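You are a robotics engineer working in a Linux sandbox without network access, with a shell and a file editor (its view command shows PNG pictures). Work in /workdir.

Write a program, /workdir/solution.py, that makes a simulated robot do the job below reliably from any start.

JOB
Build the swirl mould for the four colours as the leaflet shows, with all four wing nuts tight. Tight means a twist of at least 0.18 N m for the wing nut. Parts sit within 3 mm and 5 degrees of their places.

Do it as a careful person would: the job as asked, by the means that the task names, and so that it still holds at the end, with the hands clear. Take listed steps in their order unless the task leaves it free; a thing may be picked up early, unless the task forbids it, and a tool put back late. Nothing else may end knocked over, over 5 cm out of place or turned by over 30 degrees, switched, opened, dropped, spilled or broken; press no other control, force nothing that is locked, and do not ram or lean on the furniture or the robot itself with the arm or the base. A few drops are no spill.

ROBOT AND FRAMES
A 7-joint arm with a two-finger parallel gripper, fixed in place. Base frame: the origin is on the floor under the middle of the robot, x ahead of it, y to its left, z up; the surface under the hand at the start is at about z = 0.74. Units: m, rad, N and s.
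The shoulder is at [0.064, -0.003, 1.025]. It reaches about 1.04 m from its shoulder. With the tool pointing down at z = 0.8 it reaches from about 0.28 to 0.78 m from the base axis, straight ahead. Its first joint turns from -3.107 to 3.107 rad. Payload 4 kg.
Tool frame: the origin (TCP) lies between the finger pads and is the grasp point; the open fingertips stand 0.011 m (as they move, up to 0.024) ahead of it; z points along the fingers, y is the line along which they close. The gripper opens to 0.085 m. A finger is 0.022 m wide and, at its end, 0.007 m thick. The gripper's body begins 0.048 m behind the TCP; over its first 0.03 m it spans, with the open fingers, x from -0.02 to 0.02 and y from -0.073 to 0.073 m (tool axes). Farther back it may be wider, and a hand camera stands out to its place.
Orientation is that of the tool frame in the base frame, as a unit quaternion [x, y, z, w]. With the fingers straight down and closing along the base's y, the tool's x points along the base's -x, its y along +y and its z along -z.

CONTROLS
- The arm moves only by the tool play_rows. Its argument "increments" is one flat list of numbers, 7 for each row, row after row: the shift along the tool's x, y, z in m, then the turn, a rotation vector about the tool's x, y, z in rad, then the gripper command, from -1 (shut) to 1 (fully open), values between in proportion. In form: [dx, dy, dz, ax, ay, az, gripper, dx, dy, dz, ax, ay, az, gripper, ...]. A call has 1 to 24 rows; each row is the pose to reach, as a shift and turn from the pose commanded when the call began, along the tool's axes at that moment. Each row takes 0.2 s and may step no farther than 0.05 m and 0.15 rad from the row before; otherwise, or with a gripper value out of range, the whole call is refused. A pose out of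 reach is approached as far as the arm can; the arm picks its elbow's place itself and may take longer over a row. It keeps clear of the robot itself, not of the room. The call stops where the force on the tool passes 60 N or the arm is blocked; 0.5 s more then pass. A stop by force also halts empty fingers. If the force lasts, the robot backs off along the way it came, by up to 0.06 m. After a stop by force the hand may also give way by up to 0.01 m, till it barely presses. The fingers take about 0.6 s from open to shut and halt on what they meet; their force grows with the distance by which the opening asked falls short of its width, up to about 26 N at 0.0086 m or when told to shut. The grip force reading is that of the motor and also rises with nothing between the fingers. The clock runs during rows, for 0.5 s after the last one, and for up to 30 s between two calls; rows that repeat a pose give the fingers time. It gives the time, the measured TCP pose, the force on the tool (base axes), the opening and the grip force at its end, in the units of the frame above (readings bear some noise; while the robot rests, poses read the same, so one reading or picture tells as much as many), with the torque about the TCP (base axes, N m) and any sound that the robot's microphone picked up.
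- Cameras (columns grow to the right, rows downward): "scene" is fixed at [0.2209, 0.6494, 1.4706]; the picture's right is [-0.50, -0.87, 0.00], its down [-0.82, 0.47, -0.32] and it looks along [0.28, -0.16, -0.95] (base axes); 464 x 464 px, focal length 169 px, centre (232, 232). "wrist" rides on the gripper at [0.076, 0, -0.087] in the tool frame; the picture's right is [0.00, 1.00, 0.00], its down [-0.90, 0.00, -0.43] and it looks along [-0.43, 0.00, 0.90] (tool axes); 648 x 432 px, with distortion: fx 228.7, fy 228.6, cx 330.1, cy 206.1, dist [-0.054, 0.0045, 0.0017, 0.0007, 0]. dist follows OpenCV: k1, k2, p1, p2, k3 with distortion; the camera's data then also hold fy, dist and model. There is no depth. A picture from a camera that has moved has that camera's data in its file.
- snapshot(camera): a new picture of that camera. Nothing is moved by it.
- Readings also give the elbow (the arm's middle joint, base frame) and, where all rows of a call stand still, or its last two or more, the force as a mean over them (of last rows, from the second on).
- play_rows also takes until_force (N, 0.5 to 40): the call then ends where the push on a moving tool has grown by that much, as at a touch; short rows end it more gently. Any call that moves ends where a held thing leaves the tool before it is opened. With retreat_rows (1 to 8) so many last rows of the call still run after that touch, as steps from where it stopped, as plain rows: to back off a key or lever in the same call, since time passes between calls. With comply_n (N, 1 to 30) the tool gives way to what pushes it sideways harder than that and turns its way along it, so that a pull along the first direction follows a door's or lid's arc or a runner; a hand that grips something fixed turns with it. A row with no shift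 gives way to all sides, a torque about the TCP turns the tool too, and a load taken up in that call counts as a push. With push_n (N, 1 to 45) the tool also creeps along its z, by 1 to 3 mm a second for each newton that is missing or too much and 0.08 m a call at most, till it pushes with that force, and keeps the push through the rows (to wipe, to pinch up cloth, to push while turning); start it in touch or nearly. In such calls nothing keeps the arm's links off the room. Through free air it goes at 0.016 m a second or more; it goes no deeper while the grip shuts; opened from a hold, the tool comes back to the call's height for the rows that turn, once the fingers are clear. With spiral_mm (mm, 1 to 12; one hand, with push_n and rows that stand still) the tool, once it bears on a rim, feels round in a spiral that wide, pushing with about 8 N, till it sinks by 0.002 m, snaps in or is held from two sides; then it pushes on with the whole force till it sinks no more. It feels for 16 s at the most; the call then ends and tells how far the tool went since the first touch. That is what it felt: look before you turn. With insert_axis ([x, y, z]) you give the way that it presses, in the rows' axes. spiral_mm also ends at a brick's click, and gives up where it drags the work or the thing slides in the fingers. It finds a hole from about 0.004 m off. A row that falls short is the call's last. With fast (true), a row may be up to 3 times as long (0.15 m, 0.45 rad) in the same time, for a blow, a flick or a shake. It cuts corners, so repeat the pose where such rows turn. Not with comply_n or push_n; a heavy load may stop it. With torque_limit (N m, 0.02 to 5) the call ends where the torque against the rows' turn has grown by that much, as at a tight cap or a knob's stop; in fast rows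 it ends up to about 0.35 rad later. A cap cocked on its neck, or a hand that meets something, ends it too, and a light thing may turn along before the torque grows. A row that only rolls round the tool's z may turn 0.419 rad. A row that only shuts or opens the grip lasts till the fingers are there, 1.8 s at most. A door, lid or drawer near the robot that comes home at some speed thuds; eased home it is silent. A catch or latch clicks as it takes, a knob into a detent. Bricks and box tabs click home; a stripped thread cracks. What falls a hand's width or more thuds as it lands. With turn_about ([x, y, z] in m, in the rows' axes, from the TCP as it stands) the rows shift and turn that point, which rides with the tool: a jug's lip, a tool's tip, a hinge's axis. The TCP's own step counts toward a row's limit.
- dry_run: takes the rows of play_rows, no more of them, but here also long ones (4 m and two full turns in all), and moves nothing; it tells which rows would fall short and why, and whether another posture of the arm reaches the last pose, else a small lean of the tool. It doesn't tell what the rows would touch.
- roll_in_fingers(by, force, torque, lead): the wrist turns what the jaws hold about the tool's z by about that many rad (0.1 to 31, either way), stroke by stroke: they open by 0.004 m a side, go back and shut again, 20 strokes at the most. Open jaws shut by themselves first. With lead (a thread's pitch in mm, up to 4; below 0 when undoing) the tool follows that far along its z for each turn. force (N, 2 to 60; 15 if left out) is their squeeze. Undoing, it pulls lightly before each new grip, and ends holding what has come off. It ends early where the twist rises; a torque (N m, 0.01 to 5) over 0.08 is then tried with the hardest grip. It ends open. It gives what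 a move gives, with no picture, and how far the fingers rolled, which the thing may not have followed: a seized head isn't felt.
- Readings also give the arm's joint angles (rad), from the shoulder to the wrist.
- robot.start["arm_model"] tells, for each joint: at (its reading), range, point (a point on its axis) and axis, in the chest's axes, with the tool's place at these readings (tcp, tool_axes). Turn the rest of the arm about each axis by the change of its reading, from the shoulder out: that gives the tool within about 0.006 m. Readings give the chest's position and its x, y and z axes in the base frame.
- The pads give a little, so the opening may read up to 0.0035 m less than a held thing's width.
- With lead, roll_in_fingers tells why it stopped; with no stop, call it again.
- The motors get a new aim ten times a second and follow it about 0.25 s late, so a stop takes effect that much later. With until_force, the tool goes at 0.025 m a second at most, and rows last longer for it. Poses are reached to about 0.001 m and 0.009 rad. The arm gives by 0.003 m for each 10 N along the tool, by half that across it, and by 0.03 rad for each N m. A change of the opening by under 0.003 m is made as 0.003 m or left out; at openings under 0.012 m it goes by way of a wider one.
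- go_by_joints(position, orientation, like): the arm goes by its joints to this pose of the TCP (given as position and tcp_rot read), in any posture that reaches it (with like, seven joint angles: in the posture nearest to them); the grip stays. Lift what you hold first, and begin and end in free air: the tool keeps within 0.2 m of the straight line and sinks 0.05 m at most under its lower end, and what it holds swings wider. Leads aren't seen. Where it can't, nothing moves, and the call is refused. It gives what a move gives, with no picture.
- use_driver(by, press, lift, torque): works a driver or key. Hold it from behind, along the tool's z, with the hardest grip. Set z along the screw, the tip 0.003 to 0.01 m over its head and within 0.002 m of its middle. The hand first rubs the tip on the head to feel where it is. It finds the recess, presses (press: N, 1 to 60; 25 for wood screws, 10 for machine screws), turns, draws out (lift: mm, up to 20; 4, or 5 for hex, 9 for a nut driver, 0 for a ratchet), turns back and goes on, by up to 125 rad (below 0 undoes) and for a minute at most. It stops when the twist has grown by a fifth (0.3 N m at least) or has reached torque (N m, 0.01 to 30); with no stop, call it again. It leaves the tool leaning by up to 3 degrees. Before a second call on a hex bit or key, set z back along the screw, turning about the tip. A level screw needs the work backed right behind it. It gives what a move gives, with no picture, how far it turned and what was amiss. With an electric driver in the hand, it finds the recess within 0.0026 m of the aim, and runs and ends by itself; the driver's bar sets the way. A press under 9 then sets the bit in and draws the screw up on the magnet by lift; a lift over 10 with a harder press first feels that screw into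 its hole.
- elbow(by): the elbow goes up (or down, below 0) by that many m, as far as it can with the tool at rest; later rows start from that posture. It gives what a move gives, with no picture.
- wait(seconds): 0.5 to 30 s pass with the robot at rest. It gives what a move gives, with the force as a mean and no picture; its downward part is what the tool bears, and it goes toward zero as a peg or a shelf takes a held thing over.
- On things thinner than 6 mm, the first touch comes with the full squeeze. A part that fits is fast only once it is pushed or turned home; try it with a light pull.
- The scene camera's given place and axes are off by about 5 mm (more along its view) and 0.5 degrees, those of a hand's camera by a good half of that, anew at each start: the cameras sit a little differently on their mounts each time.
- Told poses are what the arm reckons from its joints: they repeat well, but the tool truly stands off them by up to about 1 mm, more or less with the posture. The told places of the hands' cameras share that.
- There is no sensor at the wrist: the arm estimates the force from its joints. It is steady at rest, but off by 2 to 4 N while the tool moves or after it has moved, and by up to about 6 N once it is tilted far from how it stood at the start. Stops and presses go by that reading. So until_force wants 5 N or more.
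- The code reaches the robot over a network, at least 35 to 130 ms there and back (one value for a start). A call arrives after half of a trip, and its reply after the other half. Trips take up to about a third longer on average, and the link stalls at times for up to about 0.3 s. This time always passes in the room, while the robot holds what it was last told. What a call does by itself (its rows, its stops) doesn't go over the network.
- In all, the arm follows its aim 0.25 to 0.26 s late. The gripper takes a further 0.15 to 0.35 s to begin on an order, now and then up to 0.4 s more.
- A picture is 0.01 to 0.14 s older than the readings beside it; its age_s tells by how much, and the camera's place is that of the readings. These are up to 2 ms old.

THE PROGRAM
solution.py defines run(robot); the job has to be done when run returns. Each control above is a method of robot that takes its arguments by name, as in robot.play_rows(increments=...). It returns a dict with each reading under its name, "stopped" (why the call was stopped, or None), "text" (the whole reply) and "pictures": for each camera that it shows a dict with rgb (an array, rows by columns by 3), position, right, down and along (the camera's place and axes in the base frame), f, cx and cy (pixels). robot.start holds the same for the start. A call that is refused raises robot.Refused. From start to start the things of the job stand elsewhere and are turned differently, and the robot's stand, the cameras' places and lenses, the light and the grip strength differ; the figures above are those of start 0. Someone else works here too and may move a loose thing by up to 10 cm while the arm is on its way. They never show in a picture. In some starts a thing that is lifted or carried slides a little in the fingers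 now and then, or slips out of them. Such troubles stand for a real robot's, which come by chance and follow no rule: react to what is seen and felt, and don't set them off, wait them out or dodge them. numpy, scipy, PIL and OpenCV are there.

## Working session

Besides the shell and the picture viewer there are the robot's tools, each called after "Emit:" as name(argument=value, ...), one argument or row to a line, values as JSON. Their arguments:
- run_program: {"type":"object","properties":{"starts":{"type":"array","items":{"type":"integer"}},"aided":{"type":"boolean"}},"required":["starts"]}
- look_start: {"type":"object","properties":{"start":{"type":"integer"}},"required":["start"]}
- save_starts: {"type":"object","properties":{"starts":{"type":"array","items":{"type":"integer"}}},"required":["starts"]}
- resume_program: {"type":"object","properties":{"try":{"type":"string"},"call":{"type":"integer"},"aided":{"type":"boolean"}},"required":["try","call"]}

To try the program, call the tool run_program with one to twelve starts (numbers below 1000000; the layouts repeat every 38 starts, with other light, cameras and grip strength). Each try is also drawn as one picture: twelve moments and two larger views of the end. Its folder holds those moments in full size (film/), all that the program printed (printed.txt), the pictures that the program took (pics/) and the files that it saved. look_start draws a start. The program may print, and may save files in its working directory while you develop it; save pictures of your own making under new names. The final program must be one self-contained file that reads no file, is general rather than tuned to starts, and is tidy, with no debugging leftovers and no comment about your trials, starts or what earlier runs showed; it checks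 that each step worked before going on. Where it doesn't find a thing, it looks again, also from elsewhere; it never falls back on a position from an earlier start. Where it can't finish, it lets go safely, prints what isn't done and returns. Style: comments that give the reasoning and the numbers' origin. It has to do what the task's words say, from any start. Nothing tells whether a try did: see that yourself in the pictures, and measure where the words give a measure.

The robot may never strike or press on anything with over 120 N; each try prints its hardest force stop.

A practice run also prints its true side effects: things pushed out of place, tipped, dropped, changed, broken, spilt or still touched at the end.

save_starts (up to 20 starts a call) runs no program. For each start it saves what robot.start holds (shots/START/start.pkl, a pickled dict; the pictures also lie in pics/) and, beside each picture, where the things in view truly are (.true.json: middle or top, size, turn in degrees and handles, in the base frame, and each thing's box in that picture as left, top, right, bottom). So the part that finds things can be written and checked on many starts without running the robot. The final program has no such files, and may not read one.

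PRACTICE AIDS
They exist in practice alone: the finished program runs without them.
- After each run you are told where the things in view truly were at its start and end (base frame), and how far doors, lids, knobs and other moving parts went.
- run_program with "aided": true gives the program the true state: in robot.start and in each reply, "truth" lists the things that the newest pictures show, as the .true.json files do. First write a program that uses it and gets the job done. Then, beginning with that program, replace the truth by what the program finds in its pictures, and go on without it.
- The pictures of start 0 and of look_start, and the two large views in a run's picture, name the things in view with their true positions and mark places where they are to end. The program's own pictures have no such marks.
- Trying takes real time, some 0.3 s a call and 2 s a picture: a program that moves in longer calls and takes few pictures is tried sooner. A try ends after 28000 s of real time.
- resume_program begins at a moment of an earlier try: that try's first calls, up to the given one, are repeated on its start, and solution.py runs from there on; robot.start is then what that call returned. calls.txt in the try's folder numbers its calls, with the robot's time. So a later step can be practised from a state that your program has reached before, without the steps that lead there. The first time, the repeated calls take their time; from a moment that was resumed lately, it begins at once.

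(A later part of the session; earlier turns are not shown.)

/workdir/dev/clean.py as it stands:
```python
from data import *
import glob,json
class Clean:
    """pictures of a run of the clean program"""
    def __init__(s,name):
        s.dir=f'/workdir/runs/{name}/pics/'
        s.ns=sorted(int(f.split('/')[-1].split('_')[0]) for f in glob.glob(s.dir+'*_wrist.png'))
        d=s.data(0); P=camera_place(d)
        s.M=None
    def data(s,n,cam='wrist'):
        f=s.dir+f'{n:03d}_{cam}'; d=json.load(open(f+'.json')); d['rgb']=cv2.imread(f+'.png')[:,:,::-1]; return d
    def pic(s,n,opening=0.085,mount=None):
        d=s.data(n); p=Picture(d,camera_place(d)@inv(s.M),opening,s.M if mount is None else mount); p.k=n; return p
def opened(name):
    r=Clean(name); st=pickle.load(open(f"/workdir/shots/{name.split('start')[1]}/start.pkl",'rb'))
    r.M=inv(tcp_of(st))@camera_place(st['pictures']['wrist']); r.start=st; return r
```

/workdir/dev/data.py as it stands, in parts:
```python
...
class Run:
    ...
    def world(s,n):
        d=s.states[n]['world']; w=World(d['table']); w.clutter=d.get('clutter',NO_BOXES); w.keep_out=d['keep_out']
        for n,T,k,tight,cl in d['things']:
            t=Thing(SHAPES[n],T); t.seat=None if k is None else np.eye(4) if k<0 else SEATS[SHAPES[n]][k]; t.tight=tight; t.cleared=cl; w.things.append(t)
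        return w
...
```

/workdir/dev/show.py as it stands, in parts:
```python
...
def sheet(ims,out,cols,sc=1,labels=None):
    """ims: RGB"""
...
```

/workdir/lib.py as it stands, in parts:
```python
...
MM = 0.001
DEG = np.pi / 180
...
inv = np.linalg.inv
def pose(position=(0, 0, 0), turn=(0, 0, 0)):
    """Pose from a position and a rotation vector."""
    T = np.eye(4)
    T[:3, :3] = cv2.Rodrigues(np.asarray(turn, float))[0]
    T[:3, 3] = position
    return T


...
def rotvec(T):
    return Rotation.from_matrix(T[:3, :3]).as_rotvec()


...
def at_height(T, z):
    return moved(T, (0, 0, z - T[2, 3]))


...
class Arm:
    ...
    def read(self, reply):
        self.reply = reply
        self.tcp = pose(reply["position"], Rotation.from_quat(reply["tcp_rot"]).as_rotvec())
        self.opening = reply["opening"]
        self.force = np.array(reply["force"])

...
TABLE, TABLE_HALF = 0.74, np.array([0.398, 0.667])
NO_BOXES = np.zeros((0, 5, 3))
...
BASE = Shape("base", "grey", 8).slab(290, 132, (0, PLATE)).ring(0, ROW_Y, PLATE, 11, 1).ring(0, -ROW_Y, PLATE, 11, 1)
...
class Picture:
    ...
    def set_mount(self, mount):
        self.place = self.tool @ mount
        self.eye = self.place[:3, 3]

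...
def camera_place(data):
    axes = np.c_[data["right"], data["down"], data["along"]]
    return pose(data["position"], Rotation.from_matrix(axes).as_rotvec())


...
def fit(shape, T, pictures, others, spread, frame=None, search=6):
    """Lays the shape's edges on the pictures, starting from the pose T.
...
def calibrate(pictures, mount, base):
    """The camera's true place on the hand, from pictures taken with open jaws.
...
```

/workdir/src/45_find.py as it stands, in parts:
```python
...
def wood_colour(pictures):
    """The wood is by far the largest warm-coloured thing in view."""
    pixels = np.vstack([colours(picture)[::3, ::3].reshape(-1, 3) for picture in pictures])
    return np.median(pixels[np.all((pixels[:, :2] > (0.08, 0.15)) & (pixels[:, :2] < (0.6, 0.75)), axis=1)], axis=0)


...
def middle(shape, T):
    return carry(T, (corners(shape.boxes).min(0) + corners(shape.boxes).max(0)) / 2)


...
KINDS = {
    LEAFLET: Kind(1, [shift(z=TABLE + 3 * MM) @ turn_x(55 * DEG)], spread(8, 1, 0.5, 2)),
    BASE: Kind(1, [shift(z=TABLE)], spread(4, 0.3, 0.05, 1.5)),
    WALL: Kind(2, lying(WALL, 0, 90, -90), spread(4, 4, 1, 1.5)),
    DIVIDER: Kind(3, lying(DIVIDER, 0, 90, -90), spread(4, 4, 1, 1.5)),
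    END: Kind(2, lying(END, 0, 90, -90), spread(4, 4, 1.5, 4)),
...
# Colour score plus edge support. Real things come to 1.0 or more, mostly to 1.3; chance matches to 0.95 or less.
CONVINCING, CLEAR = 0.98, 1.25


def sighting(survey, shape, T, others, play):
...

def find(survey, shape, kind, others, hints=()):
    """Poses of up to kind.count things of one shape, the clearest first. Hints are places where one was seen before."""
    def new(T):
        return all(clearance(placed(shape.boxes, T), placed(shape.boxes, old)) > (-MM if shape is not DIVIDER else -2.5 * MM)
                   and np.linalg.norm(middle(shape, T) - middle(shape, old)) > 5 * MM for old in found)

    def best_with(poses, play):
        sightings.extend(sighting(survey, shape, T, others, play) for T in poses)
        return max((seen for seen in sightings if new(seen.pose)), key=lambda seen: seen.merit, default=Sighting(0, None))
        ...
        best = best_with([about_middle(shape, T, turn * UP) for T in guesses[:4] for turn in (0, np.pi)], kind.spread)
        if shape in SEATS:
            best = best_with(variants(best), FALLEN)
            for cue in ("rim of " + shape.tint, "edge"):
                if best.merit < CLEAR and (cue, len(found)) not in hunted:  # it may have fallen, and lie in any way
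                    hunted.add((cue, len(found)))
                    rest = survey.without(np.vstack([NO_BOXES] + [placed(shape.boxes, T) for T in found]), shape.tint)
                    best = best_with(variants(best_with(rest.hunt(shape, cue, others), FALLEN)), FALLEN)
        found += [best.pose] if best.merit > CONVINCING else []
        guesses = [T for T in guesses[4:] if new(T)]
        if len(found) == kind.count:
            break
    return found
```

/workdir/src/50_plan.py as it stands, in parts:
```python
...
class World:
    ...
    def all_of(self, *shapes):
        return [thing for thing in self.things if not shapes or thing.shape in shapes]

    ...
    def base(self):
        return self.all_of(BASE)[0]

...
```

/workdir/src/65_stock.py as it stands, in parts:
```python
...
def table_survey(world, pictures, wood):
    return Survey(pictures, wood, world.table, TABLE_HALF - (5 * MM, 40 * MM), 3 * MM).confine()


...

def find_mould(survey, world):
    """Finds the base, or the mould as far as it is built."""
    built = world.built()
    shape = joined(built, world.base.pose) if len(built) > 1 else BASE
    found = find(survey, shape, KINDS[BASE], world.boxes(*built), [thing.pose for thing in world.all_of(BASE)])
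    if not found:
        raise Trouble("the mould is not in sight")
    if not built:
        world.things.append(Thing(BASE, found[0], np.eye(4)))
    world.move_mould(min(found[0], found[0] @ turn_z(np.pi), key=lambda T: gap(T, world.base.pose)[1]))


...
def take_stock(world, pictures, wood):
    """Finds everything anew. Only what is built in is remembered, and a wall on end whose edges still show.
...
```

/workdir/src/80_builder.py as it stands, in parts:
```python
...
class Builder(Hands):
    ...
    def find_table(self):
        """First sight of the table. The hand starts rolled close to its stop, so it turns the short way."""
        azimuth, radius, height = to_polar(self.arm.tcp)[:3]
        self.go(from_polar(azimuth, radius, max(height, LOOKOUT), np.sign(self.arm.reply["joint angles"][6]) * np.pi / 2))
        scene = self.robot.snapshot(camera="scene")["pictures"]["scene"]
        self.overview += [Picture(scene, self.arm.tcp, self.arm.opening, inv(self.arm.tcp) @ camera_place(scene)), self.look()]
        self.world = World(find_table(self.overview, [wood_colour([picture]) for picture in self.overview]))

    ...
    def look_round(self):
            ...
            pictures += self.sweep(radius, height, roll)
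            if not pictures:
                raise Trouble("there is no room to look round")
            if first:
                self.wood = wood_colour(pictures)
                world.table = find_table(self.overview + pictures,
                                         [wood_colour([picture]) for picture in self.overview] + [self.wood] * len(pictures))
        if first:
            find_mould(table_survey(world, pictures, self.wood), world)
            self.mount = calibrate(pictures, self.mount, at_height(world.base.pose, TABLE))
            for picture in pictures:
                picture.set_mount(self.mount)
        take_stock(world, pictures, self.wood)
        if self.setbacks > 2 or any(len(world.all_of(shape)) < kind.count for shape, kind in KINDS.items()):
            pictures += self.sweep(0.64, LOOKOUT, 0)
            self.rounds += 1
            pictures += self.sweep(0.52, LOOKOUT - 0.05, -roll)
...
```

View /tmp/a.png

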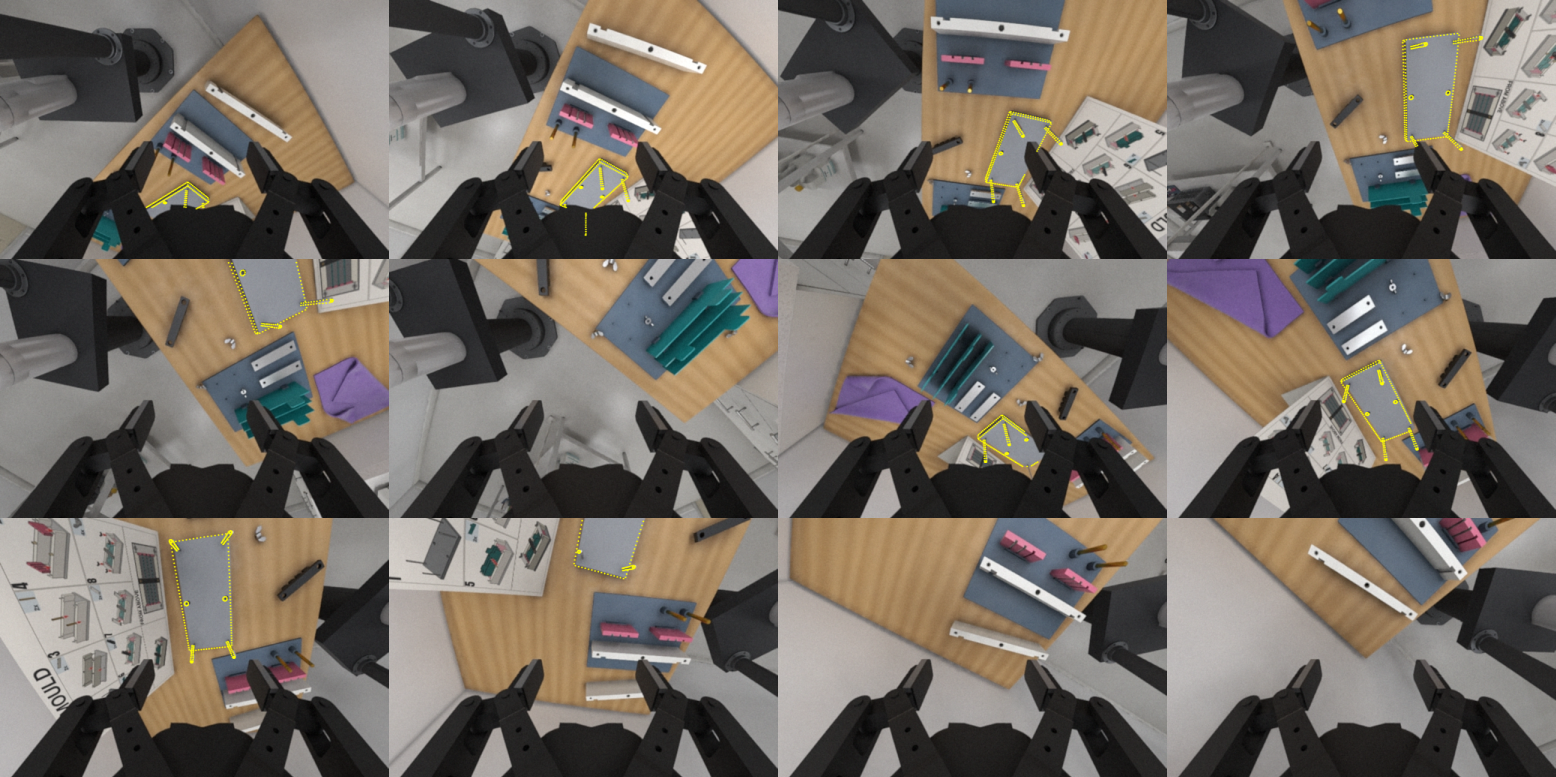

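View /tmp/b.png

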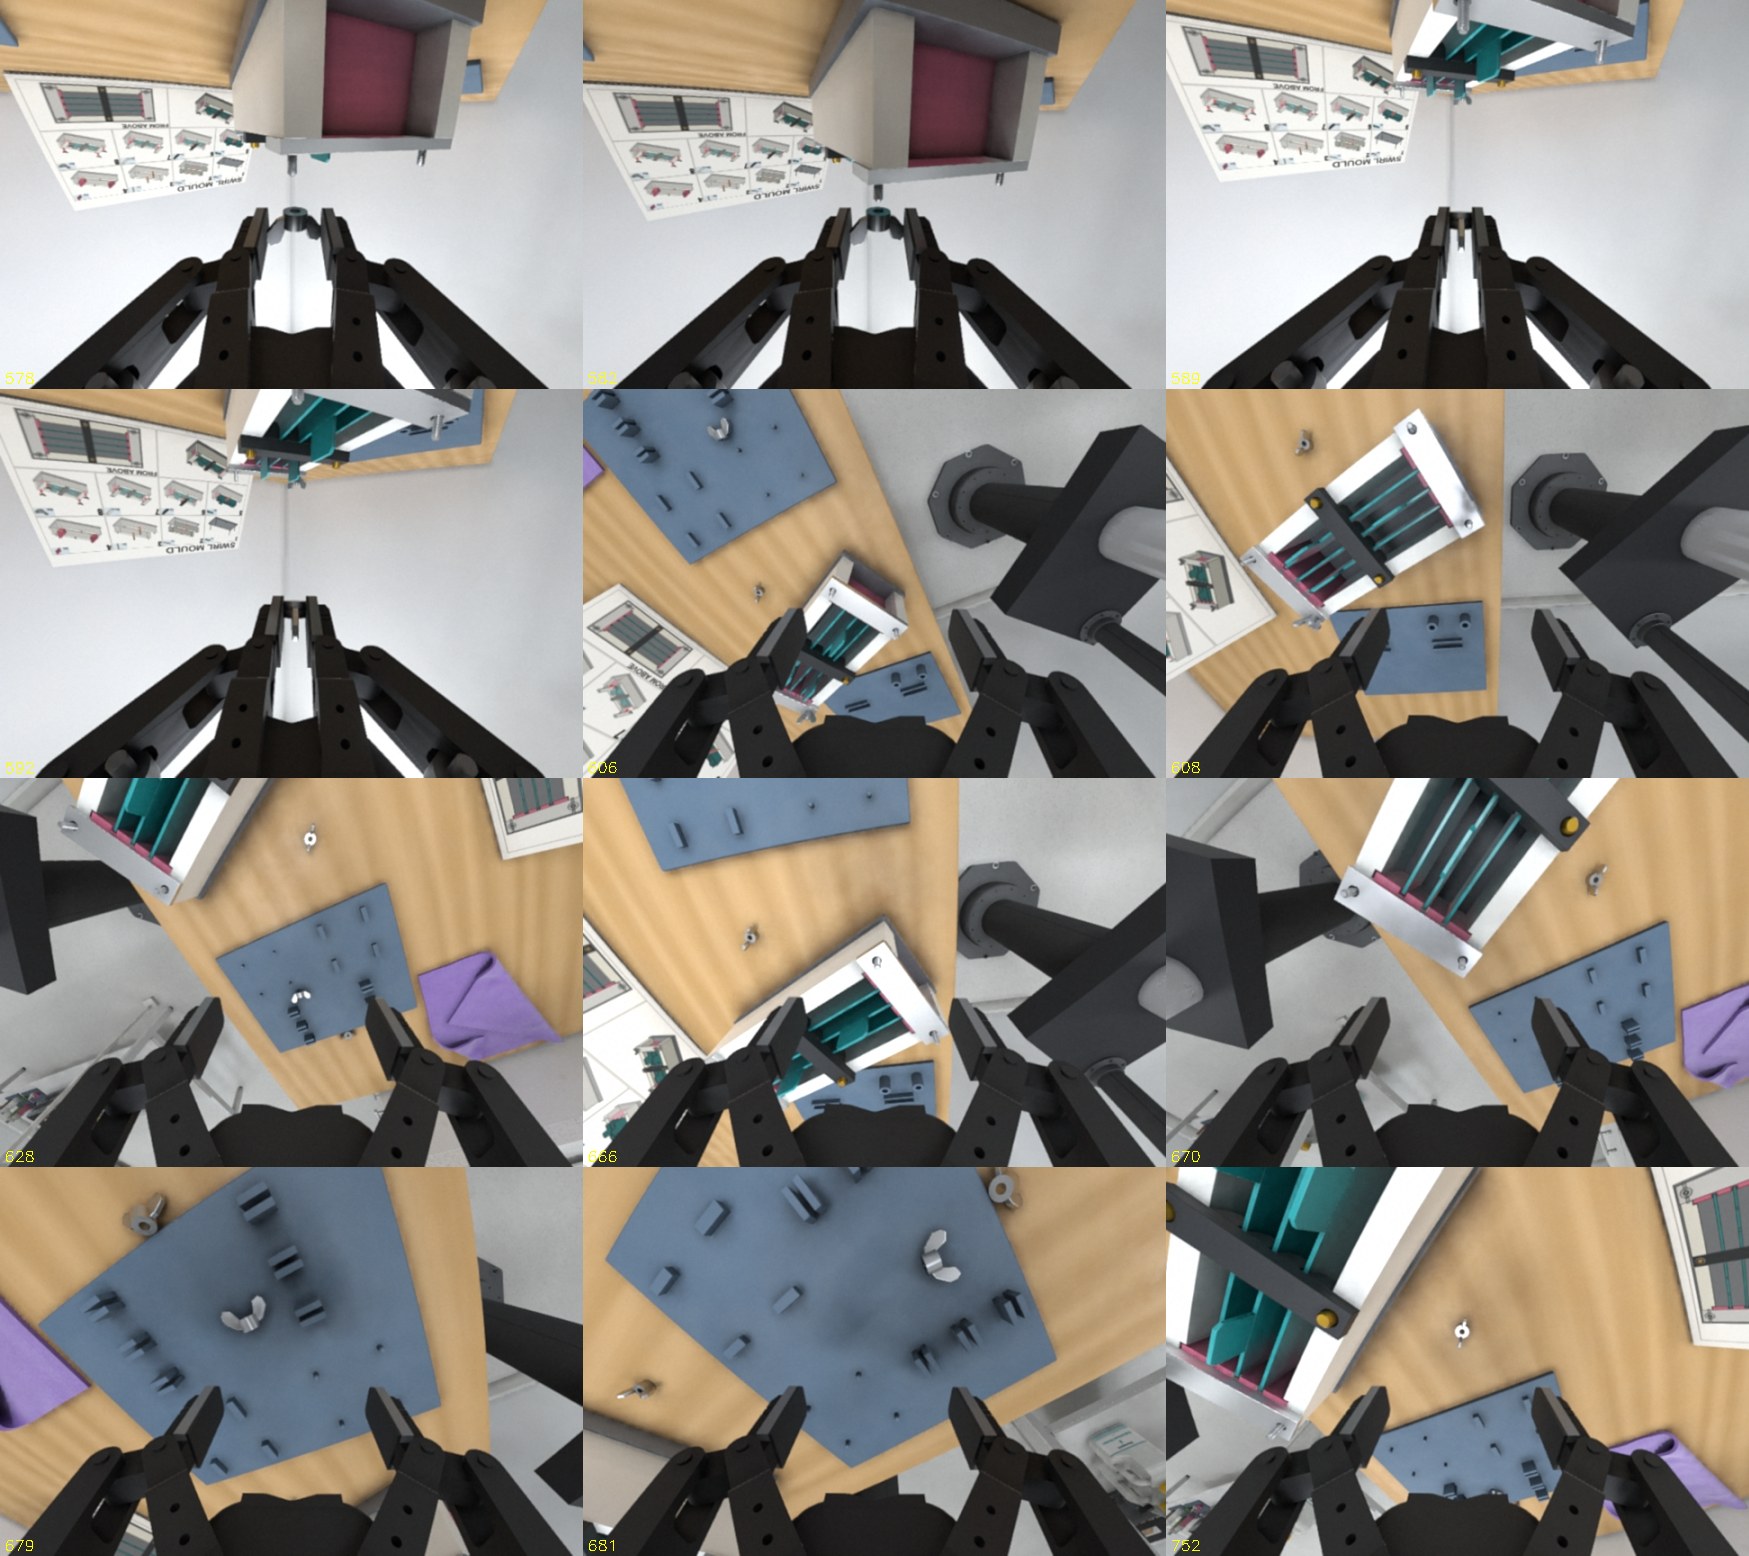

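```bash
cd /workdir; python - <<'EOF'
p='src/45_find.py'; s=open(p).read()
s=s.replace('def find(survey, shape, kind, others, hints=()):','def find(survey, shape, kind, others, hints=(), enough=CONVINCING):')
s=s.replace('if best.merit > CONVINCING else []','if best.merit > enough else []')
old='''CONVINCING, CLEAR = 0.98, 1.25
'''
new='''CONVINCING, CLEAR = 0.98, 1.25
LIKELY = 0.8  # enough till the camera is calibrated, as fewer edges match before that
'''
assert old in s; s=s.replace(old,new); open(p,'w').write(s)
p='src/65_stock.py'; s=open(p).read()
s=s.replace('def find_mould(survey, world):','def find_mould(survey, world, enough=CONVINCING):')
old='[thing.pose for thing in world.all_of(BASE)])'; assert old in s
s=s.replace(old,'[thing.pose for thing in world.all_of(BASE)], enough)'); open(p,'w').write(s)
p='src/80_builder.py'; s=open(p).read()
old='find_mould(table_survey(world, pictures, self.wood), world)'; assert old in s
s=s.replace(old,'find_mould(table_survey(world, pictures, self.wood), world, LIKELY)'); open(p,'w').write(s)
EOF
./build.sh; cd dev; cat > t_147.py <<'EOF'
from clean import *
r=opened('040_start147')
p3=r.pic(3); sc=r.data(2,'scene')
ov=[Picture(sc,p3.tool,0.085,inv(p3.tool)@camera_place(sc)),p3]
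pics=[r.pic(n) for n in r.ns if 4<n<=40]
wood=wood_colour(pics)
w=World(find_table(ov+pics,[wood_colour([p]) for p in ov]+[wood]*len(pics)))
find_mould(table_survey(w,pics,wood),w,LIKELY); print(w.base.pose[:3,3])
M=calibrate(pics,r.M,at_height(w.base.pose,TABLE)); d=inv(r.M)@M; print(d[:3,3]/MM,rotvec(d)/DEG)
for p in pics: p.set_mount(M)
print(fit(BASE,w.base.pose,pics,NO_BOXES,KINDS[BASE].spread)[1:],flush=True)
take_stock(w,pics,wood)
for t in w.things: print(t.shape.name,middle(t.shape,t.pose))
EOF
cat > t_145.py <<'EOF'
from clean import *
r=opened('040_start145')
for n in r.ns:
    p=r.data(n)['position']
    if n>750 and p[2]<1.04: print(n,np.round(p,2).tolist(),end=' | ')
EOF
(OMP_NUM_THREADS=1 python t_147.py > /tmp/147.txt 2>&1 &) ; OMP_NUM_THREADS=1 python t_145.py | fold -w 220; cat ../src/50_plan.py | sed -n 1,330p
```

```text
2466 solution.py
752 [0.59, 0.4, 0.97] | 755 [0.68, 0.37, 0.97] | 757 [0.67, 0.27, 0.97] | 760 [0.7, 0.34, 0.92] | 766 [0.56, 0.2, 0.99] | 768 [0.56, 0.2, 0.98] | 770 [0.56, 0.2, 0.97] | 772 [0.56, 0.2, 0.98] | 774 [0.56, 0.2, 0.97] | 77
6 [0.56, 0.2, 0.98] | 778 [0.56, 0.2, 0.98] | 781 [0.56, 0.2, 0.97] | 783 [0.56, 0.2, 0.98] | 785 [0.56, 0.2, 0.98] | 787 [0.56, 0.2, 0.97] | 789 [0.56, 0.2, 0.98] | 792 [0.56, 0.2, 0.96] | 794 [0.56, 0.2, 0.96] | 797 [0
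.56, 0.2, 1.02] | 799 [0.51, 0.29, 1.01] | 862 [0.56, 0.24, 1.01] | 865 [0.78, -0.01, 0.91] | 868 [0.83, 0.07, 0.91] | 870 [0.76, 0.14, 0.91] | 872 [0.82, 0.1, 0.94] | 880 [0.18, 0.6, 0.93] | 886 [0.14, 0.59, 0.91] | 888
 [0.22, 0.64, 0.91] | 890 [0.28, 0.56, 0.91] | 893 [0.31, 0.63, 0.88] | 904 [0.34, 0.31, 0.99] | 906 [0.34, 0.3, 0.97] | 908 [0.34, 0.3, 0.97] | 910 [0.34, 0.3, 0.96] | 912 [0.34, 0.3, 0.96] | 915 [0.3, 0.35, 0.98] | 920
 [0.43, 0.31, 1.01] | 982 [0.46, 0.25, 1.01] | 984 [0.53, 0.52, 1.02] | 987 [0.5, 0.62, 1.02] | 989 [0.41, 0.61, 1.02] | 1024 [0.5, 0.55, 1.0] | 1026 [0.47, 0.65, 1.0] | 1028 [0.37, 0.63, 1.0] | 1062 [0.78, 0.02, 0.92] |
 1064 [0.83, 0.1, 0.91] | 1066 [0.75, 0.17, 0.91] | 1197 [0.4, 0.6, 1.02] | 1199 [0.5, 0.61, 1.01] | 1201 [0.53, 0.52, 1.02] | 1322 [0.53, 0.52, 1.02] | 1324 [0.5, 0.62, 1.02] | 1326 [0.41, 0.61, 1.02] | 1388 [0.41, 0.61
, 1.02] | 1390 [0.51, 0.62, 1.02] | 1392 [0.53, 0.52, 1.02] | 1567 [0.53, 0.52, 1.01] | 1569 [0.51, 0.62, 1.02] | 1571 [0.41, 0.61, 1.02] | 1749 [0.4, 0.61, 1.02] | 1751 [0.5, 0.61, 1.02] | 1753 [0.52, 0.52, 1.02] | 1875
 [0.53, 0.53, 1.01] | 1877 [0.5, 0.62, 1.01] | 1879 [0.4, 0.61, 1.01] | # ---------------------------------------------------------------------------
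# Planning: what stands where, how a part can be held, and the ways between.
# ---------------------------------------------------------------------------


class Thing:
    def __init__(self, shape, T, seat=None):
        self.shape, self.pose = shape, T
        self.seat = seat  # its place in the base's frame, once it is built in
        self.tight = shape is not NUT
        self.cleared = False  # whether it has been looked to that it is out of the mould's way

    @property
    def boxes(self):
        return placed(self.shape.boxes, self.pose)


ROBOT = np.vstack([box((-100, -15), (125, 210), (700, 1600)), box((-10, 130), (-70, 70), (700, 1100))])  # mast, column
BOARD_HALF = WALL_BOARD.boxes[0, 4, :2]


class World:
    def __init__(self, table):
        self.table = table
        self.things = []
        self.clutter = NO_BOXES  # places that aren't bare, though nothing known stands there
        self.keep_out = NO_BOXES  # no part is set down here

    @property
    def room(self):
        """The table's plane, its ends and back as walls (the room's walls and a cupboard stand there), and the robot."""
        x, y = TABLE_HALF / MM
        around = np.vstack([box((-x - 300, x), (-y, y), (-100, 0)), box((x, x + 200), (-y, y), (0, 900)),
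                            box((-x - 300, x), (y, y + 200), (0, 900)), box((-x, x), (-y - 200, -y), (0, 900))])
        return np.vstack([placed(around, self.table), ROBOT])

    def all_of(self, *shapes):
        return [thing for thing in self.things if not shapes or thing.shape in shapes]

    def loose(self, *shapes):
        return [thing for thing in self.all_of(*shapes) if thing.seat is None]

    def built(self, *shapes):
        return [thing for thing in self.all_of(*shapes) if thing.seat is not None]

    @property
    def base(self):
        return self.all_of(BASE)[0]

    def move_mould(self, T):
        change = T @ inv(self.base.pose)
        for thing in self.built():
            thing.pose = change @ thing.pose

    def boxes(self, *without):
        return np.vstack([NO_BOXES] + [thing.boxes for thing in self.things if thing not in without])

    def touched_by(self, boxes, thing):
        """The other loose parts that these boxes cut into."""
        return [other for other in self.loose(*SEATS) if other is not thing and clearance(boxes, other.boxes) < -2 * MM]

    def in_the_way(self, thing):
        """What a part that is set down has to keep clear of: all but the boards' own slabs."""
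        boards = self.all_of(WALL_BOARD, DIVIDER_BOARD)
        return np.vstack([self.boxes(thing, *boards), self.keep_out, self.clutter] + [board.boxes[1:] for board in boards])

    def obstacles(self, *without):
        """Heights are known better than places, so these are sunk by 2 mm: MARGIN then leaves 1 mm overhead."""
        return placed(np.vstack([self.room, self.boxes(*without)]), shift(z=-2 * MM))

    def headroom(self, boxes, thing):
        """How far boxes can sink before they meet anything but this thing, counted up to 3 mm."""
        below = np.vstack([self.room, self.boxes(thing)])
        return next((far for far in np.arange(-2, 3, 0.25) * MM if clearance(placed(boxes, shift(z=-far)), below) < 0), 3 * MM)

    def from_edge(self, point):
        return (TABLE_HALF - np.abs(carry(inv(self.table), point)[:2])).min()

    def ground(self, points, margin):
        """The height of the one flat top, table or board, that lies under all these points, or None."""
        def depth(T, half):
            return (half - np.abs(carry(inv(T), points)[:, :2])).min(1)

        for board in self.all_of(WALL_BOARD, DIVIDER_BOARD):
            inside = depth(board.pose, BOARD_HALF)
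            if inside.max() > -margin:
                return TABLE + BOARD_TOP * MM if inside.min() > margin else None
        return TABLE if depth(self.table, TABLE_HALF).min() > margin else None

    def under(self, thing):
        return self.ground(middle(thing.shape, thing.pose)[None], 0) or TABLE


MARGIN = 3 * MM
STAND_OFF = 0.06  # the hand looks from this far back before it takes hold
PULL_OUT = 0.035  # more than the deepest holder, 25 mm
CROWDED = 0.04  # nearer to the mould than this, the hand can't lean enough to stand a lying part up
BRINK = 0.15  # a part that falls nearer to the table's edge than this may roll off
OVERHEAD = TABLE + 0.135  # nothing but the leaflet stands higher than the mould's 114 mm

Grasp = namedtuple("Grasp", "pose width cost")
ACROSS = {"x": turn_z(np.pi / 2), "y": np.eye(4), "z": turn_x(np.pi / 2)}


def grasps(shape, axis, width, contact, bites, cost=0.0, leans=range(-70, 71, 10), aside=(0,), spare=3, skews=(0,)):
    """Holds across one of the part's axes, or so many degrees askew of it.

    The pads' tips pass the contact point by a bite, and it lies aside of their middle (both in mm). A hold has
    to keep some mm of both pads on the part to spare, for what the arm may be off; a short bite costs.
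    """
    half, tip = width / 2, fingertip(width * MM) / MM
    sure = [box((spare - 11, 11 - spare), (side * half - 1, side * half + 1), (tip - 34, tip - spare)) for side in (-1, 1)]
    found = []
    for skew, lean, bite, off, flip in itertools.product(skews, leans, bites, aside, (0, np.pi)):
        T = (pose(np.array(contact) * MM, skew * DEG * UP) @ ACROSS[axis] @ turn_y(np.pi - lean * DEG)
             @ shift(off * MM, 0, (bite - tip) * MM) @ turn_z(flip))
        if max(clearance(placed(pad, T), shape.boxes) for pad in sure) < 0 < clearance(placed(hand((width + 1) * MM), T), shape.boxes):
            found.append(Grasp(T, width * MM, cost + 0.7 * (bites[0] - bite) / (bites[0] - bites[-1] + 2) + abs(off) / 50))
    return found


def half_turn(axis, height):
    return shift(z=height * MM) @ pose(turn=np.pi * np.eye(3)["xyz".index(axis)]) @ shift(z=-height * MM)


AROUND = range(-180, 180, 10)
SIDEWAYS = [side * lean for side in (-1, 1) for lean in range(40, 111, 10)]
# The first hold of each part is the usual one. The others serve where it lies on its side or far off.
GRASPS = {
    WALL: [grasp for x in (0, -20, 20) for grasp in grasps(WALL, "y", 20, (x, 0, 55), (16,), abs(x) / 50)]
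    + grasps(WALL, "z", 70, (0, 0, 35), (7, 4, 1, -3, -7), 1, AROUND),
    PIN: grasps(PIN, "y", 10, (0, 0, 95), (5, 2)) + grasps(PIN, "y", 10, (0, 0, 85), (3, 0), 0.5),
    END: grasps(END, "y", 12, (0, 0, 57), (12,)) + grasps(END, "y", 12, (-33, 0, 57), (10,), 0.5)
    + grasps(END, "y", 12, (33, 0, 57), (10,), 0.5) + grasps(END, "z", 70, (0, 0, 35), (4, 0, -2, -4), 1, AROUND),
    # Held by the tab's edges, a divider shows the camera its face. Lying flat, it offers no more than its 3 mm.
    DIVIDER: grasps(DIVIDER, "x", 38, (TAB_X, 0, 83), (9, 6, 3), 0, range(-110, 111, 10))
    + grasps(DIVIDER, "x", 38, (TAB_X, 0, 83), (0.3,), 1.5, SIDEWAYS, (-11, -5, 0, 5, 11), spare=0),
    COMB: grasps(COMB, "y", 22, (0, 0, 22), (3.5, 1, -2), 0, AROUND)
    + [grasp for x in (-32, 32) for grasp in grasps(COMB, "y", 22, (x, 0, 22), (3.5,), 0.5)]
    + [grasp for x in (-55, 55) for grasp in grasps(COMB, "z", 11, (x, 0, 22.5), (6, 2, -2), 1, AROUND)]
    + grasps(COMB, "z", 28, (0, 0, 14), (6,), 1, AROUND),
    BAR: [grasp for x in (0, -17, 17, -34, 34)
          for grasp in grasps(BAR, "y", 30, (x, 0, 4), (2.5, 0.5, -1.5), abs(x) / 60)],
    # A lying nut's barrel may roll on by 11 degrees, which lowers one wing.
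    NUT: grasps(NUT, "x", 34.6, (0, 0, 15), (6, 4.5, 3), 0, AROUND, (0, -6, 6))
    + grasps(NUT, "x", 34.6, (0, 0, 15), (6, 4.5), 0.2, SIDEWAYS, (0, -6, 6), skews=(-11, 11))
    + grasps(NUT, "z", 20.8, (0, 0, 10.4), (5, 2), 1, AROUND)
    + [grasp for y in (-4, 4) for grasp in grasps(NUT, "z", 10.3, (0, y, 5.15), (1.4, 0.4), 1, AROUND, (0, -5, 5))],
}
# To slide the mould, a wall may also be held beside the comb, and by so little that a finger fits in beside a divider.
HAUL_GRASPS = [grasp for x in (-65, -45, 45, 65) for grasp in grasps(WALL, "y", 20, (x, 0, 65), (4,), 2)]


@functools.cache
def odd_grasps(shape):
    """More holds, for a part that has fallen among other things: all along its edges, and by its faces all round."""
    def along(axis, width, places, bites):
        return [grasp for contact in places for grasp in grasps(shape, axis, width, contact, bites, 2, range(-180, 180, 15), spare=spare)]

    spare = 0.5 if shape is DIVIDER else 2
    if shape is WALL:  # held farther out than this, its weight would turn it in the fingers
        return (along("z", 70, [(x, 0, 35) for x in (-75, -50, -25, 25, 50, 75)], (2, -4))
                + along("y", 20, [(x, 0, 60) for x in (-75, -45, 0, 45, 75)], (3,)))
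    if shape is END:
        return (along("z", 70, [(x, 0, 35) for x in (-42, -20, 20, 42)], (3, -2))
                + along("y", 12, [(x, 0, z) for x in (-39, 0, 39) for z in (35, 63)], (4,)))
    if shape is DIVIDER:
        return (along("z", 70, [(x, 0, 35) for x in (-100, -65, -30, 0, 25, 95)], (4, 0.3))
                + along("y", 3, [(TAB_X, 0, 88), (-101, 0, 35), (101, 0, 35)]
                        + [(x, 0, z) for x in (-101, -50, 0, 50, 101) for z in (7, 63)], (4,)))
    if shape is PIN:
        return along("y", 10, [(0, 0, z) for z in (50, 65, 80)], (3, 0))
    if shape is BAR:
        return (along("y", 30, [(x, 0, 4) for x in (0, 20, 40, 58)], (2.5, -1))
                + along("z", 8, [(x, 9, 4) for x in (0, 30, 57)], (3,)))
    if shape is COMB:
        return (along("y", 22, [(x, 0, z) for x, z in ((20, 22), (40, 22), (58, 22), (31, 7), (10, 7))], (3, 0))
                + along("z", 28, [(x, 0, 14) for x in (-31, 31)], (5, -3)))
    return along("y", 3, [(13, 0, 15)], (4,)) + along("y", 14.6, [(0, 0, 5)], (3, 1))


# Turns that leave a part looking the same.
SAME = {
    WALL: [np.eye(4), half_turn("y", 35)],
    PIN: [turn_z(angle * DEG) @ flip for angle in range(0, 360, 15) for flip in (np.eye(4), half_turn("y", 50))],
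    END: [np.eye(4), half_turn("y", 35)],
    DIVIDER: [np.eye(4)],
    COMB: [np.eye(4), turn_z(np.pi)],
    BAR: [np.eye(4)] + [half_turn(axis, 4) for axis in "xyz"],
    NUT: [np.eye(4), turn_z(np.pi)],
}
# Tilts, in degrees about its length, from which a part let go on the table falls upright.
# Comb and nut would tip the other way at some 35 degrees, a bar at 75.
TILTS = {COMB: (0, -16, 16, -22, 22, -27, 27), NUT: (0, -10, 10, -18, 18), BAR: (0, -20, 20, -40, 40, -60, 60)}
# Where one move can't stand a part up, it rests so in between. A flat wall or end can only be taken
# by its edges, one of which it has to stand on; stood on its short side, it can be taken by its faces.
RESTS = {WALL: [turn_y(np.pi / 2), turn_x(np.pi / 2)], END: [turn_y(np.pi / 2), turn_x(np.pi / 2)],
         DIVIDER: [turn_x(np.pi / 2), turn_x(-np.pi / 2)],
         PIN: [turn_x(np.pi / 2)], COMB: [turn_x(np.pi / 2), turn_x(np.pi)], NUT: [turn_x(np.pi / 2)], BAR: []}


def tipped(shape, T, ground):
    """How a part comes to lie that is let go at a tilt."""
    if abs(T[2, 2]) < np.cos((max(TILTS.get(shape, [0])) + 5) * DEG):
        return T
    return resting(shape, about_middle(shape, T, unit(np.cross(T[:3, 2], UP * T[2, 2])) * np.arccos(min(abs(T[2, 2]), 1))), ground)


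def strain(T):
    """How awkward a pose is for the arm: infinite out of reach, and growing near the joints' stops."""
    angles = joints(T)
    if angles is None:
        return np.inf
    nearness = 1 - np.minimum(angles - JOINT_LOW, JOINT_HIGH - angles) / (0.2, 0.2, 1, 0.3, 0.5, 0.3, 0.8)
    return (np.maximum(nearness, 0) ** 2).sum()


SIGHT = unit(np.array([-0.076, 0, 0.087 + 0.015]))  # from the hand camera to the fingertips, in the tool frame


def effort(tool, rise):
    """Cost of a tool pose that is reached along the fingers and left straight up, or the other way round."""
    cost = strain(tool) if tool[2, 2] < 0.05 else np.inf
    if cost < np.inf:
        cost = max(cost, strain(tool @ shift(z=-STAND_OFF)), strain(moved(tool, rise * UP)))
    slant = math.acos(-tool[2, :3] @ SIGHT)  # a picture from the side tells little of how far off a thing is
    return cost + 2 * (1 + tool[2, 2]) + max(0, slant - 55 * DEG)


def opening_for(tool, width, rise, obstacles):
    """The widest useful opening with which the hand fits in at this pose, or None."""
    def free(opening, poses):
        boxes = hand(opening)
        return all(clearance(placed(boxes, T), obstacles, 2 * MARGIN) >= MARGIN for T in poses)

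    if free(width, [moved(tool, far * UP) for far in spaced(0, rise, 0.03)]):
        for spare in (22 * MM, 14 * MM, 8 * MM):
            if free(min(width + spare, WIDEST), [tool @ shift(z=-far) for far in spaced(0, STAND_OFF, 0.02)]):
                return min(width + spare, WIDEST)
    return None


Stop = namedtuple("Stop", "cost part opening")  # the part's pose where the hand takes or leaves it
Hold = namedtuple("Hold", "grasp take")
Move = namedtuple("Move", "cost grasp take leave")


def look_alikes(shape, poses):
    return (np.array(poses)[:, None] @ np.array(SAME[shape])).reshape(-1, 4, 4)


def stops(poses, grasp, rise, obstacles):
    """Those of a part's poses that the hand can serve with this grasp, the cheapest first."""
    tools = poses @ grasp.pose
    heights = (tools[:, 2, :3] @ hand_corners(grasp.width).T).min(1) + tools[:, 2, 3]
    options = [(effort(tools[i], rise) + 4 * (1 - np.abs(poses[i, 2, :3]).max()), i) for i in np.nonzero(heights > TABLE)[0]]
    for cost, i in sorted(options):
        if cost < np.inf and (opening := opening_for(tools[i], grasp.width, rise, obstacles)):
            yield Stop(cost + 30 * (grasp.width + 22 * MM - opening), poses[i], opening)


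def best_stop(poses, grasp, rise, obstacles):
    return next(stops(poses, grasp, rise, obstacles), None)


def holds_for(shape, T, obstacles, choice=None):
    """All grasps with which a part can be taken from this pose; if there are none, those that just graze something."""
    poses = look_alikes(shape, [T])
    for graze in (0, MARGIN):
        slim = obstacles.copy()
        slim[:, 4] -= np.minimum(graze * (np.abs(slim[:, :3, 2]) < 0.5), slim[:, 4])
        holds = [Hold(grasp, best_stop(poses, grasp, PULL_OUT, slim)) for grasp in choice or GRASPS[shape]]
        holds = [Hold(grasp, take._replace(cost=take.cost + graze / MM)) for grasp, take in holds if take]
        if holds:
            break
    return holds


def best_move(shape, holds, goals, rise, obstacles):
    """The cheapest way to bring a part to one of the goals with one of these holds, or None."""
    if not goals:
        return None
    goals = look_alikes(shape, goals)
    bounds = [grasp.cost + take.cost + 2 + 2 * (goals[:, 2, :3] @ grasp.pose[:3, 2]).min() for grasp, take in holds]
    best = None
    for i in np.argsort(bounds):
        if best and bounds[i] >= best.cost:
            break
        grasp, take = holds[i]
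        leave = best_stop(goals, grasp, rise, obstacles)
        if leave and (not best or grasp.cost + take.cost + leave.cost < best.cost):
            best = Move(grasp.cost + take.cost + leave.cost, grasp, take, leave)
    return best


def free_spots(world, thing, count=12):
    """Places on the table or on a board, within easy reach, with most room around them and away from the table's edge."""
    boxes = world.in_the_way(thing)
    probe = box((-1, 1), (-1, 1), (0, 60))
    rated = []
    for radius in np.arange(0.34, 0.74, 0.02):
        for azimuth in heading(world.table[:3, 0]) + np.arange(-1.5, 1.5, 0.02 / radius):
            spot = from_polar(azimuth, radius, TABLE, 0)[:3, 3]
            if azimuth < LEFTMOST and world.ground(spot[None], 0.035):
                room = clearance(placed(probe, pose(spot)), boxes, 0.08)
                rated.append((abs(radius - 0.54) / 5 - room - min(world.from_edge(spot), BRINK) / 2, spot))
    spots = []
    for _, spot in sorted(rated, key=lambda option: option[0]):
        if len(spots) < count and all(np.linalg.norm(spot - other) > 0.07 for other in spots):
            spots.append(spot)
    return spots


def set_down_poses(world, thing, spot, turn):
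    """A part's poses on a spot, turned so and then all the way round, where it keeps clear of other things."""
    boxes, poses = world.in_the_way(thing), []
    for yaw in range(0, 360, 15):
        T = turn_z(yaw * DEG) @ turn
        T = moved(T, spot - middle(thing.shape, T))
        height = world.ground(corners(placed(thing.shape.boxes, T)), 0.01)
        if height:
            T = resting(thing.shape, T, height)
            own = placed(thing.shape.boxes, T)
            if clearance(own, boxes) > 0.012 and clearance(own, world.keep_out[-1:], 0.1) > CROWDED:
                poses.append(T)
    return poses


def at_holders(world, thing, upright):
    """Poses of a divider that stands in its board's holders, or that lies across them with room under its tab."""
```

```bash
cd /workdir/dev; cat /tmp/147.txt; cat > t_145.py <<'EOF'
from clean import *
r=opened('040_start145')
pics=[r.pic(n) for n in r.ns if 4<n<=42]
M=calibrate(pics,r.M,pose((0.52,0.395,TABLE),(0,0,64*DEG))); pickle.dump(M,open('/tmp/M145.pkl','wb')); d=inv(r.M)@M; print(d[:3,3]/MM,rotvec(d)/DEG)
ims=[r.data(k)['rgb'] for k in (1062,1064,1066)]
sheet(ims,'/tmp/b.png',3,1)
print([ (n) for n in r.ns if 989<n<1200])
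EOF
OMP_NUM_THREADS=1 python t_145.py; sed -n 330,425p ../src/50_plan.py; sed -n 185,200p ../src/30_shapes.py
```

```text
[0.562 0.332 0.739]
[-2.3    5.744 -2.333] [ 0.252 -0.281 -0.053]
(np.float64(0.8501547987616099), 1615)
[1.538 0.313 0.486] [-0.128 -0.065 -0.422]
[994, 996, 998, 1000, 1003, 1007, 1011, 1014, 1016, 1018, 1020, 1022, 1024, 1026, 1028, 1033, 1036, 1038, 1040, 1042, 1044, 1048, 1051, 1053, 1055, 1057, 1059, 1062, 1064, 1066, 1071, 1075, 1078, 1083, 1085, 1087, 1091, 1095, 1099, 1101, 1103, 1106, 1109, 1111, 1113, 1115, 1117, 1119, 1122, 1124, 1126, 1128, 1130, 1133, 1136, 1138, 1140, 1143, 1147, 1150, 1154, 1157, 1161, 1163, 1165, 1168, 1171, 1173, 1175, 1177, 1179, 1181, 1184, 1186, 1188, 1190, 1192, 1194, 1197, 1199]
    """Poses of a divider that stands in its board's holders, or that lies across them with room under its tab."""
    if upright:
        local = [seat_at(x, y, BOARD_TOP, yaw) for x, y, yaw in itertools.product(SLOTS_X, (0, -20, 20), (-90, 90))]
    else:
        local = [seat_at(x, y, SLOT_TOP + 1.5, yaw) @ turn_x(tilt * DEG) @ shift(z=-35 * MM)
                 for x, y, yaw, tilt in itertools.product((46, 84), (-30, 0, 30), (-90, 90), (-90, 90))]
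    boards = world.all_of(DIVIDER_BOARD)
    others = world.boxes(thing, *boards)
    return [board.pose @ T for board in boards for T in local if clearance(placed(DIVIDER.boxes, board.pose @ T), others) > 1.5 * MM]


def best_set_down(world, thing, holds, spots, urgent=False):
    """A move to a free spot that stands the part up or, failing that, rests it so that the next move can stand or fit it.

    A divider can stand only in its holders. If it is urgent that the part leaves its place, any rest will do.
    """
    shape, obstacles = thing.shape, np.vstack([world.obstacles(thing), world.keep_out[-1:]])
    if shape is DIVIDER:
        standing = [at_holders(world, thing, True)]
        rests = [(at_holders(world, thing, False), standing[0])]
    else:
        standing = [[T for tilt in TILTS.get(shape, (0,)) for T in set_down_poses(world, thing, spot, turn_x(tilt * DEG))]
                    for spot in spots]
        rests = []
    for goals in standing:
        if move := best_move(shape, holds, goals, PULL_OUT, obstacles):
            return move
    elsewhere = ((set_down_poses(world, thing, spot, rest), goals)
                 for rest in RESTS[shape] for spot, goals in zip(spots, itertools.cycle(standing)))
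    for poses, goals in itertools.chain(rests, elsewhere):
        while move := best_move(shape, holds, poses, PULL_OUT, obstacles):
            then = holds_for(shape, move.leave.part, obstacles)
            if (urgent or best_move(shape, then, goals, PULL_OUT, obstacles)
                    or any(best_fitting(world, thing, then, seat) for seat in open_seats(world, shape))):
                return move
            poses = [T for T in poses if not within(nearest_like(shape, T, move.leave.part), move.leave.part, 0.05, 20 * DEG)]
    return None


SHOVE_RUN_UP, SHOVE_RISE = 7 * MM, 0.05


def slides(world, thing):
    """The ways and lengths by which a part can be slid without meeting anything, each with a merit before it."""
    def merit(T, length):
        """Room above and beside the part counts; so do the reach that it asks for and the length of the slide."""
        own = placed(shape.boxes, resting(shape, T, min(lowest(shape, T), TABLE + PLATE * MM)))
        above = np.vstack([placed(own, shift(z=height)) for height in (0.012, 0.04, 0.07)])
        reach = np.hypot(*(middle(shape, T) - SHOULDER)[:2])
        return clearance(above, obstacles, 0.06) - max(0, reach - 0.64) / 2 - length / 12

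    shape, obstacles = thing.shape, world.obstacles(thing)
    least = min(0, clearance(thing.boxes, obstacles)) - MM
    inside = min(BRINK / 2, world.from_edge(middle(shape, thing.pose)))
    axes = [heading(axis) for axis in thing.pose[:3, :3].T if abs(axis[2]) < 0.7] + [heading(world.base.pose[:3, 0])]
    for angle in np.unique(np.round([wrap(axis + turn * DEG) for axis in axes for turn in range(0, 360, 45)], 1)):
        way = turn_z(angle)[:3, 0]
        for length in range(5, 230, 5):
            T = moved(thing.pose, length * MM * way)
            if clearance(placed(shape.boxes, T), obstacles) < least or world.from_edge(middle(shape, T)) < inside:
                break
            if length % 25 == 0:
                yield merit(T, length * MM), way, length * MM


def behind(thing, way):
    """Poses of the shut hand, the most upright first, from which it meets a part after a short run along the way."""
    centre = middle(thing.shape, thing.pose)
    heights = [TABLE + (level + 1.5) * MM for level in (0, BOARD_TOP, PLATE)] + [centre[2] - 1.5 * MM]
    slants = sorted(itertools.product((0, -20, 20, -40, 40), (0, -15, 15, -30, 30)), key=np.linalg.norm)
    for (lean, tilt), turn, height in itertools.product(slants, (0, np.pi), sorted(heights, key=lambda z: abs(z - centre[2] + 3 * MM))):
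        T = pose(centre, heading(way) * UP) @ turn_x(tilt * DEG) @ turn_y(np.pi - lean * DEG) @ turn_z(turn) @ shift(z=-fingertip(0))
        T = moved(T, (height - carry(T, hand_corners(0))[:, 2].min()) * UP)
        if joints(T) is not None and clearance(placed(hand(0), T), thing.boxes) < -MM:
            while (room := clearance(placed(hand(0), T), thing.boxes)) < SHOVE_RUN_UP - MM:
                T = moved(T, (room - SHOVE_RUN_UP) * way)
            yield T


def best_shove(world, thing, random):
    """Tool poses before and after the shut fingers slide a part to where there is more room round it, or None."""
    obstacles = world.obstacles(thing)
    for _, way, length in sorted(slides(world, thing), key=lambda slide: random.normal(0, 0.004) - slide[0]):
        for start in behind(thing, way):
            path = [moved(start, far * way) for far in spaced(0, length + SHOVE_RUN_UP, 0.015)]
            over_ends = [moved(end, rise * UP) for end in (start, path[-1]) for rise in (SHOVE_RISE / 2, SHOVE_RISE)]
            if all(joints(T) is not None and clearance(placed(hand(0), T), obstacles, 2 * MARGIN) >= MARGIN for T in path + over_ends):
                return start, path[-1]
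    return None


def nearest_like(shape, T, other):
    """The look-alike of the pose T that is nearest to the other."""
    return min(look_alikes(shape, [T]), key=lambda like: gap(like, other)[1])


    COMB.block((tooth - 8.25, tooth + 8.25), (-11, 11), (0, 17))
    COMB.prism([(tooth + x, z) for x, z in [(-8.25, 17), (-8.25, 4), (-5, 0), (5, 0), (8.25, 4), (8.25, 17)]],
               (-11, 11), on_edge=True)

BAR = Shape("bar", "steel", 4).slab(126, 30, (0, 8)).bore(-ROW_Y, 0, (0, 8), 8).bore(ROW_Y, 0, (0, 8), 8)

WING = [(7, 3.5), (11, 5), (17.3, 13), (17.3, 17.5), (14.5, 20.8), (9.5, 19), (6.3, 11)]
NUT = Shape("nut", "steel", 2).rod(0, 0, (0, 10.3), 14.6).bore(0, 0, (0, 10.3), 6)
NUT.ring(0, 0, 0, 14.6, -1, hole=False).ring(0, 0, 10.3, 14.6, 1, hole=False)
for side, wing in ((1, WING), (-1, mirrored(WING))):
    NUT.block((8 * side, 17.3 * side), (-1.5, 1.5), (10, 20)).prism(wing, (-1.5, 1.5), on_edge=True)

# The parts come on two boards, whose holders stand in the fingers' way.
WALL_BOARD, DIVIDER_BOARD = (Shape(name, "slate", 10).slab(250, 300, (0, BOARD_TOP)) for name in ("wall board", "divider board"))
for y in (-115, -55):
    WALL_BOARD.rod(95, y, (BOARD_TOP, 34), 19, seen=False).ring(95, y, 34, 11, 1)
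```

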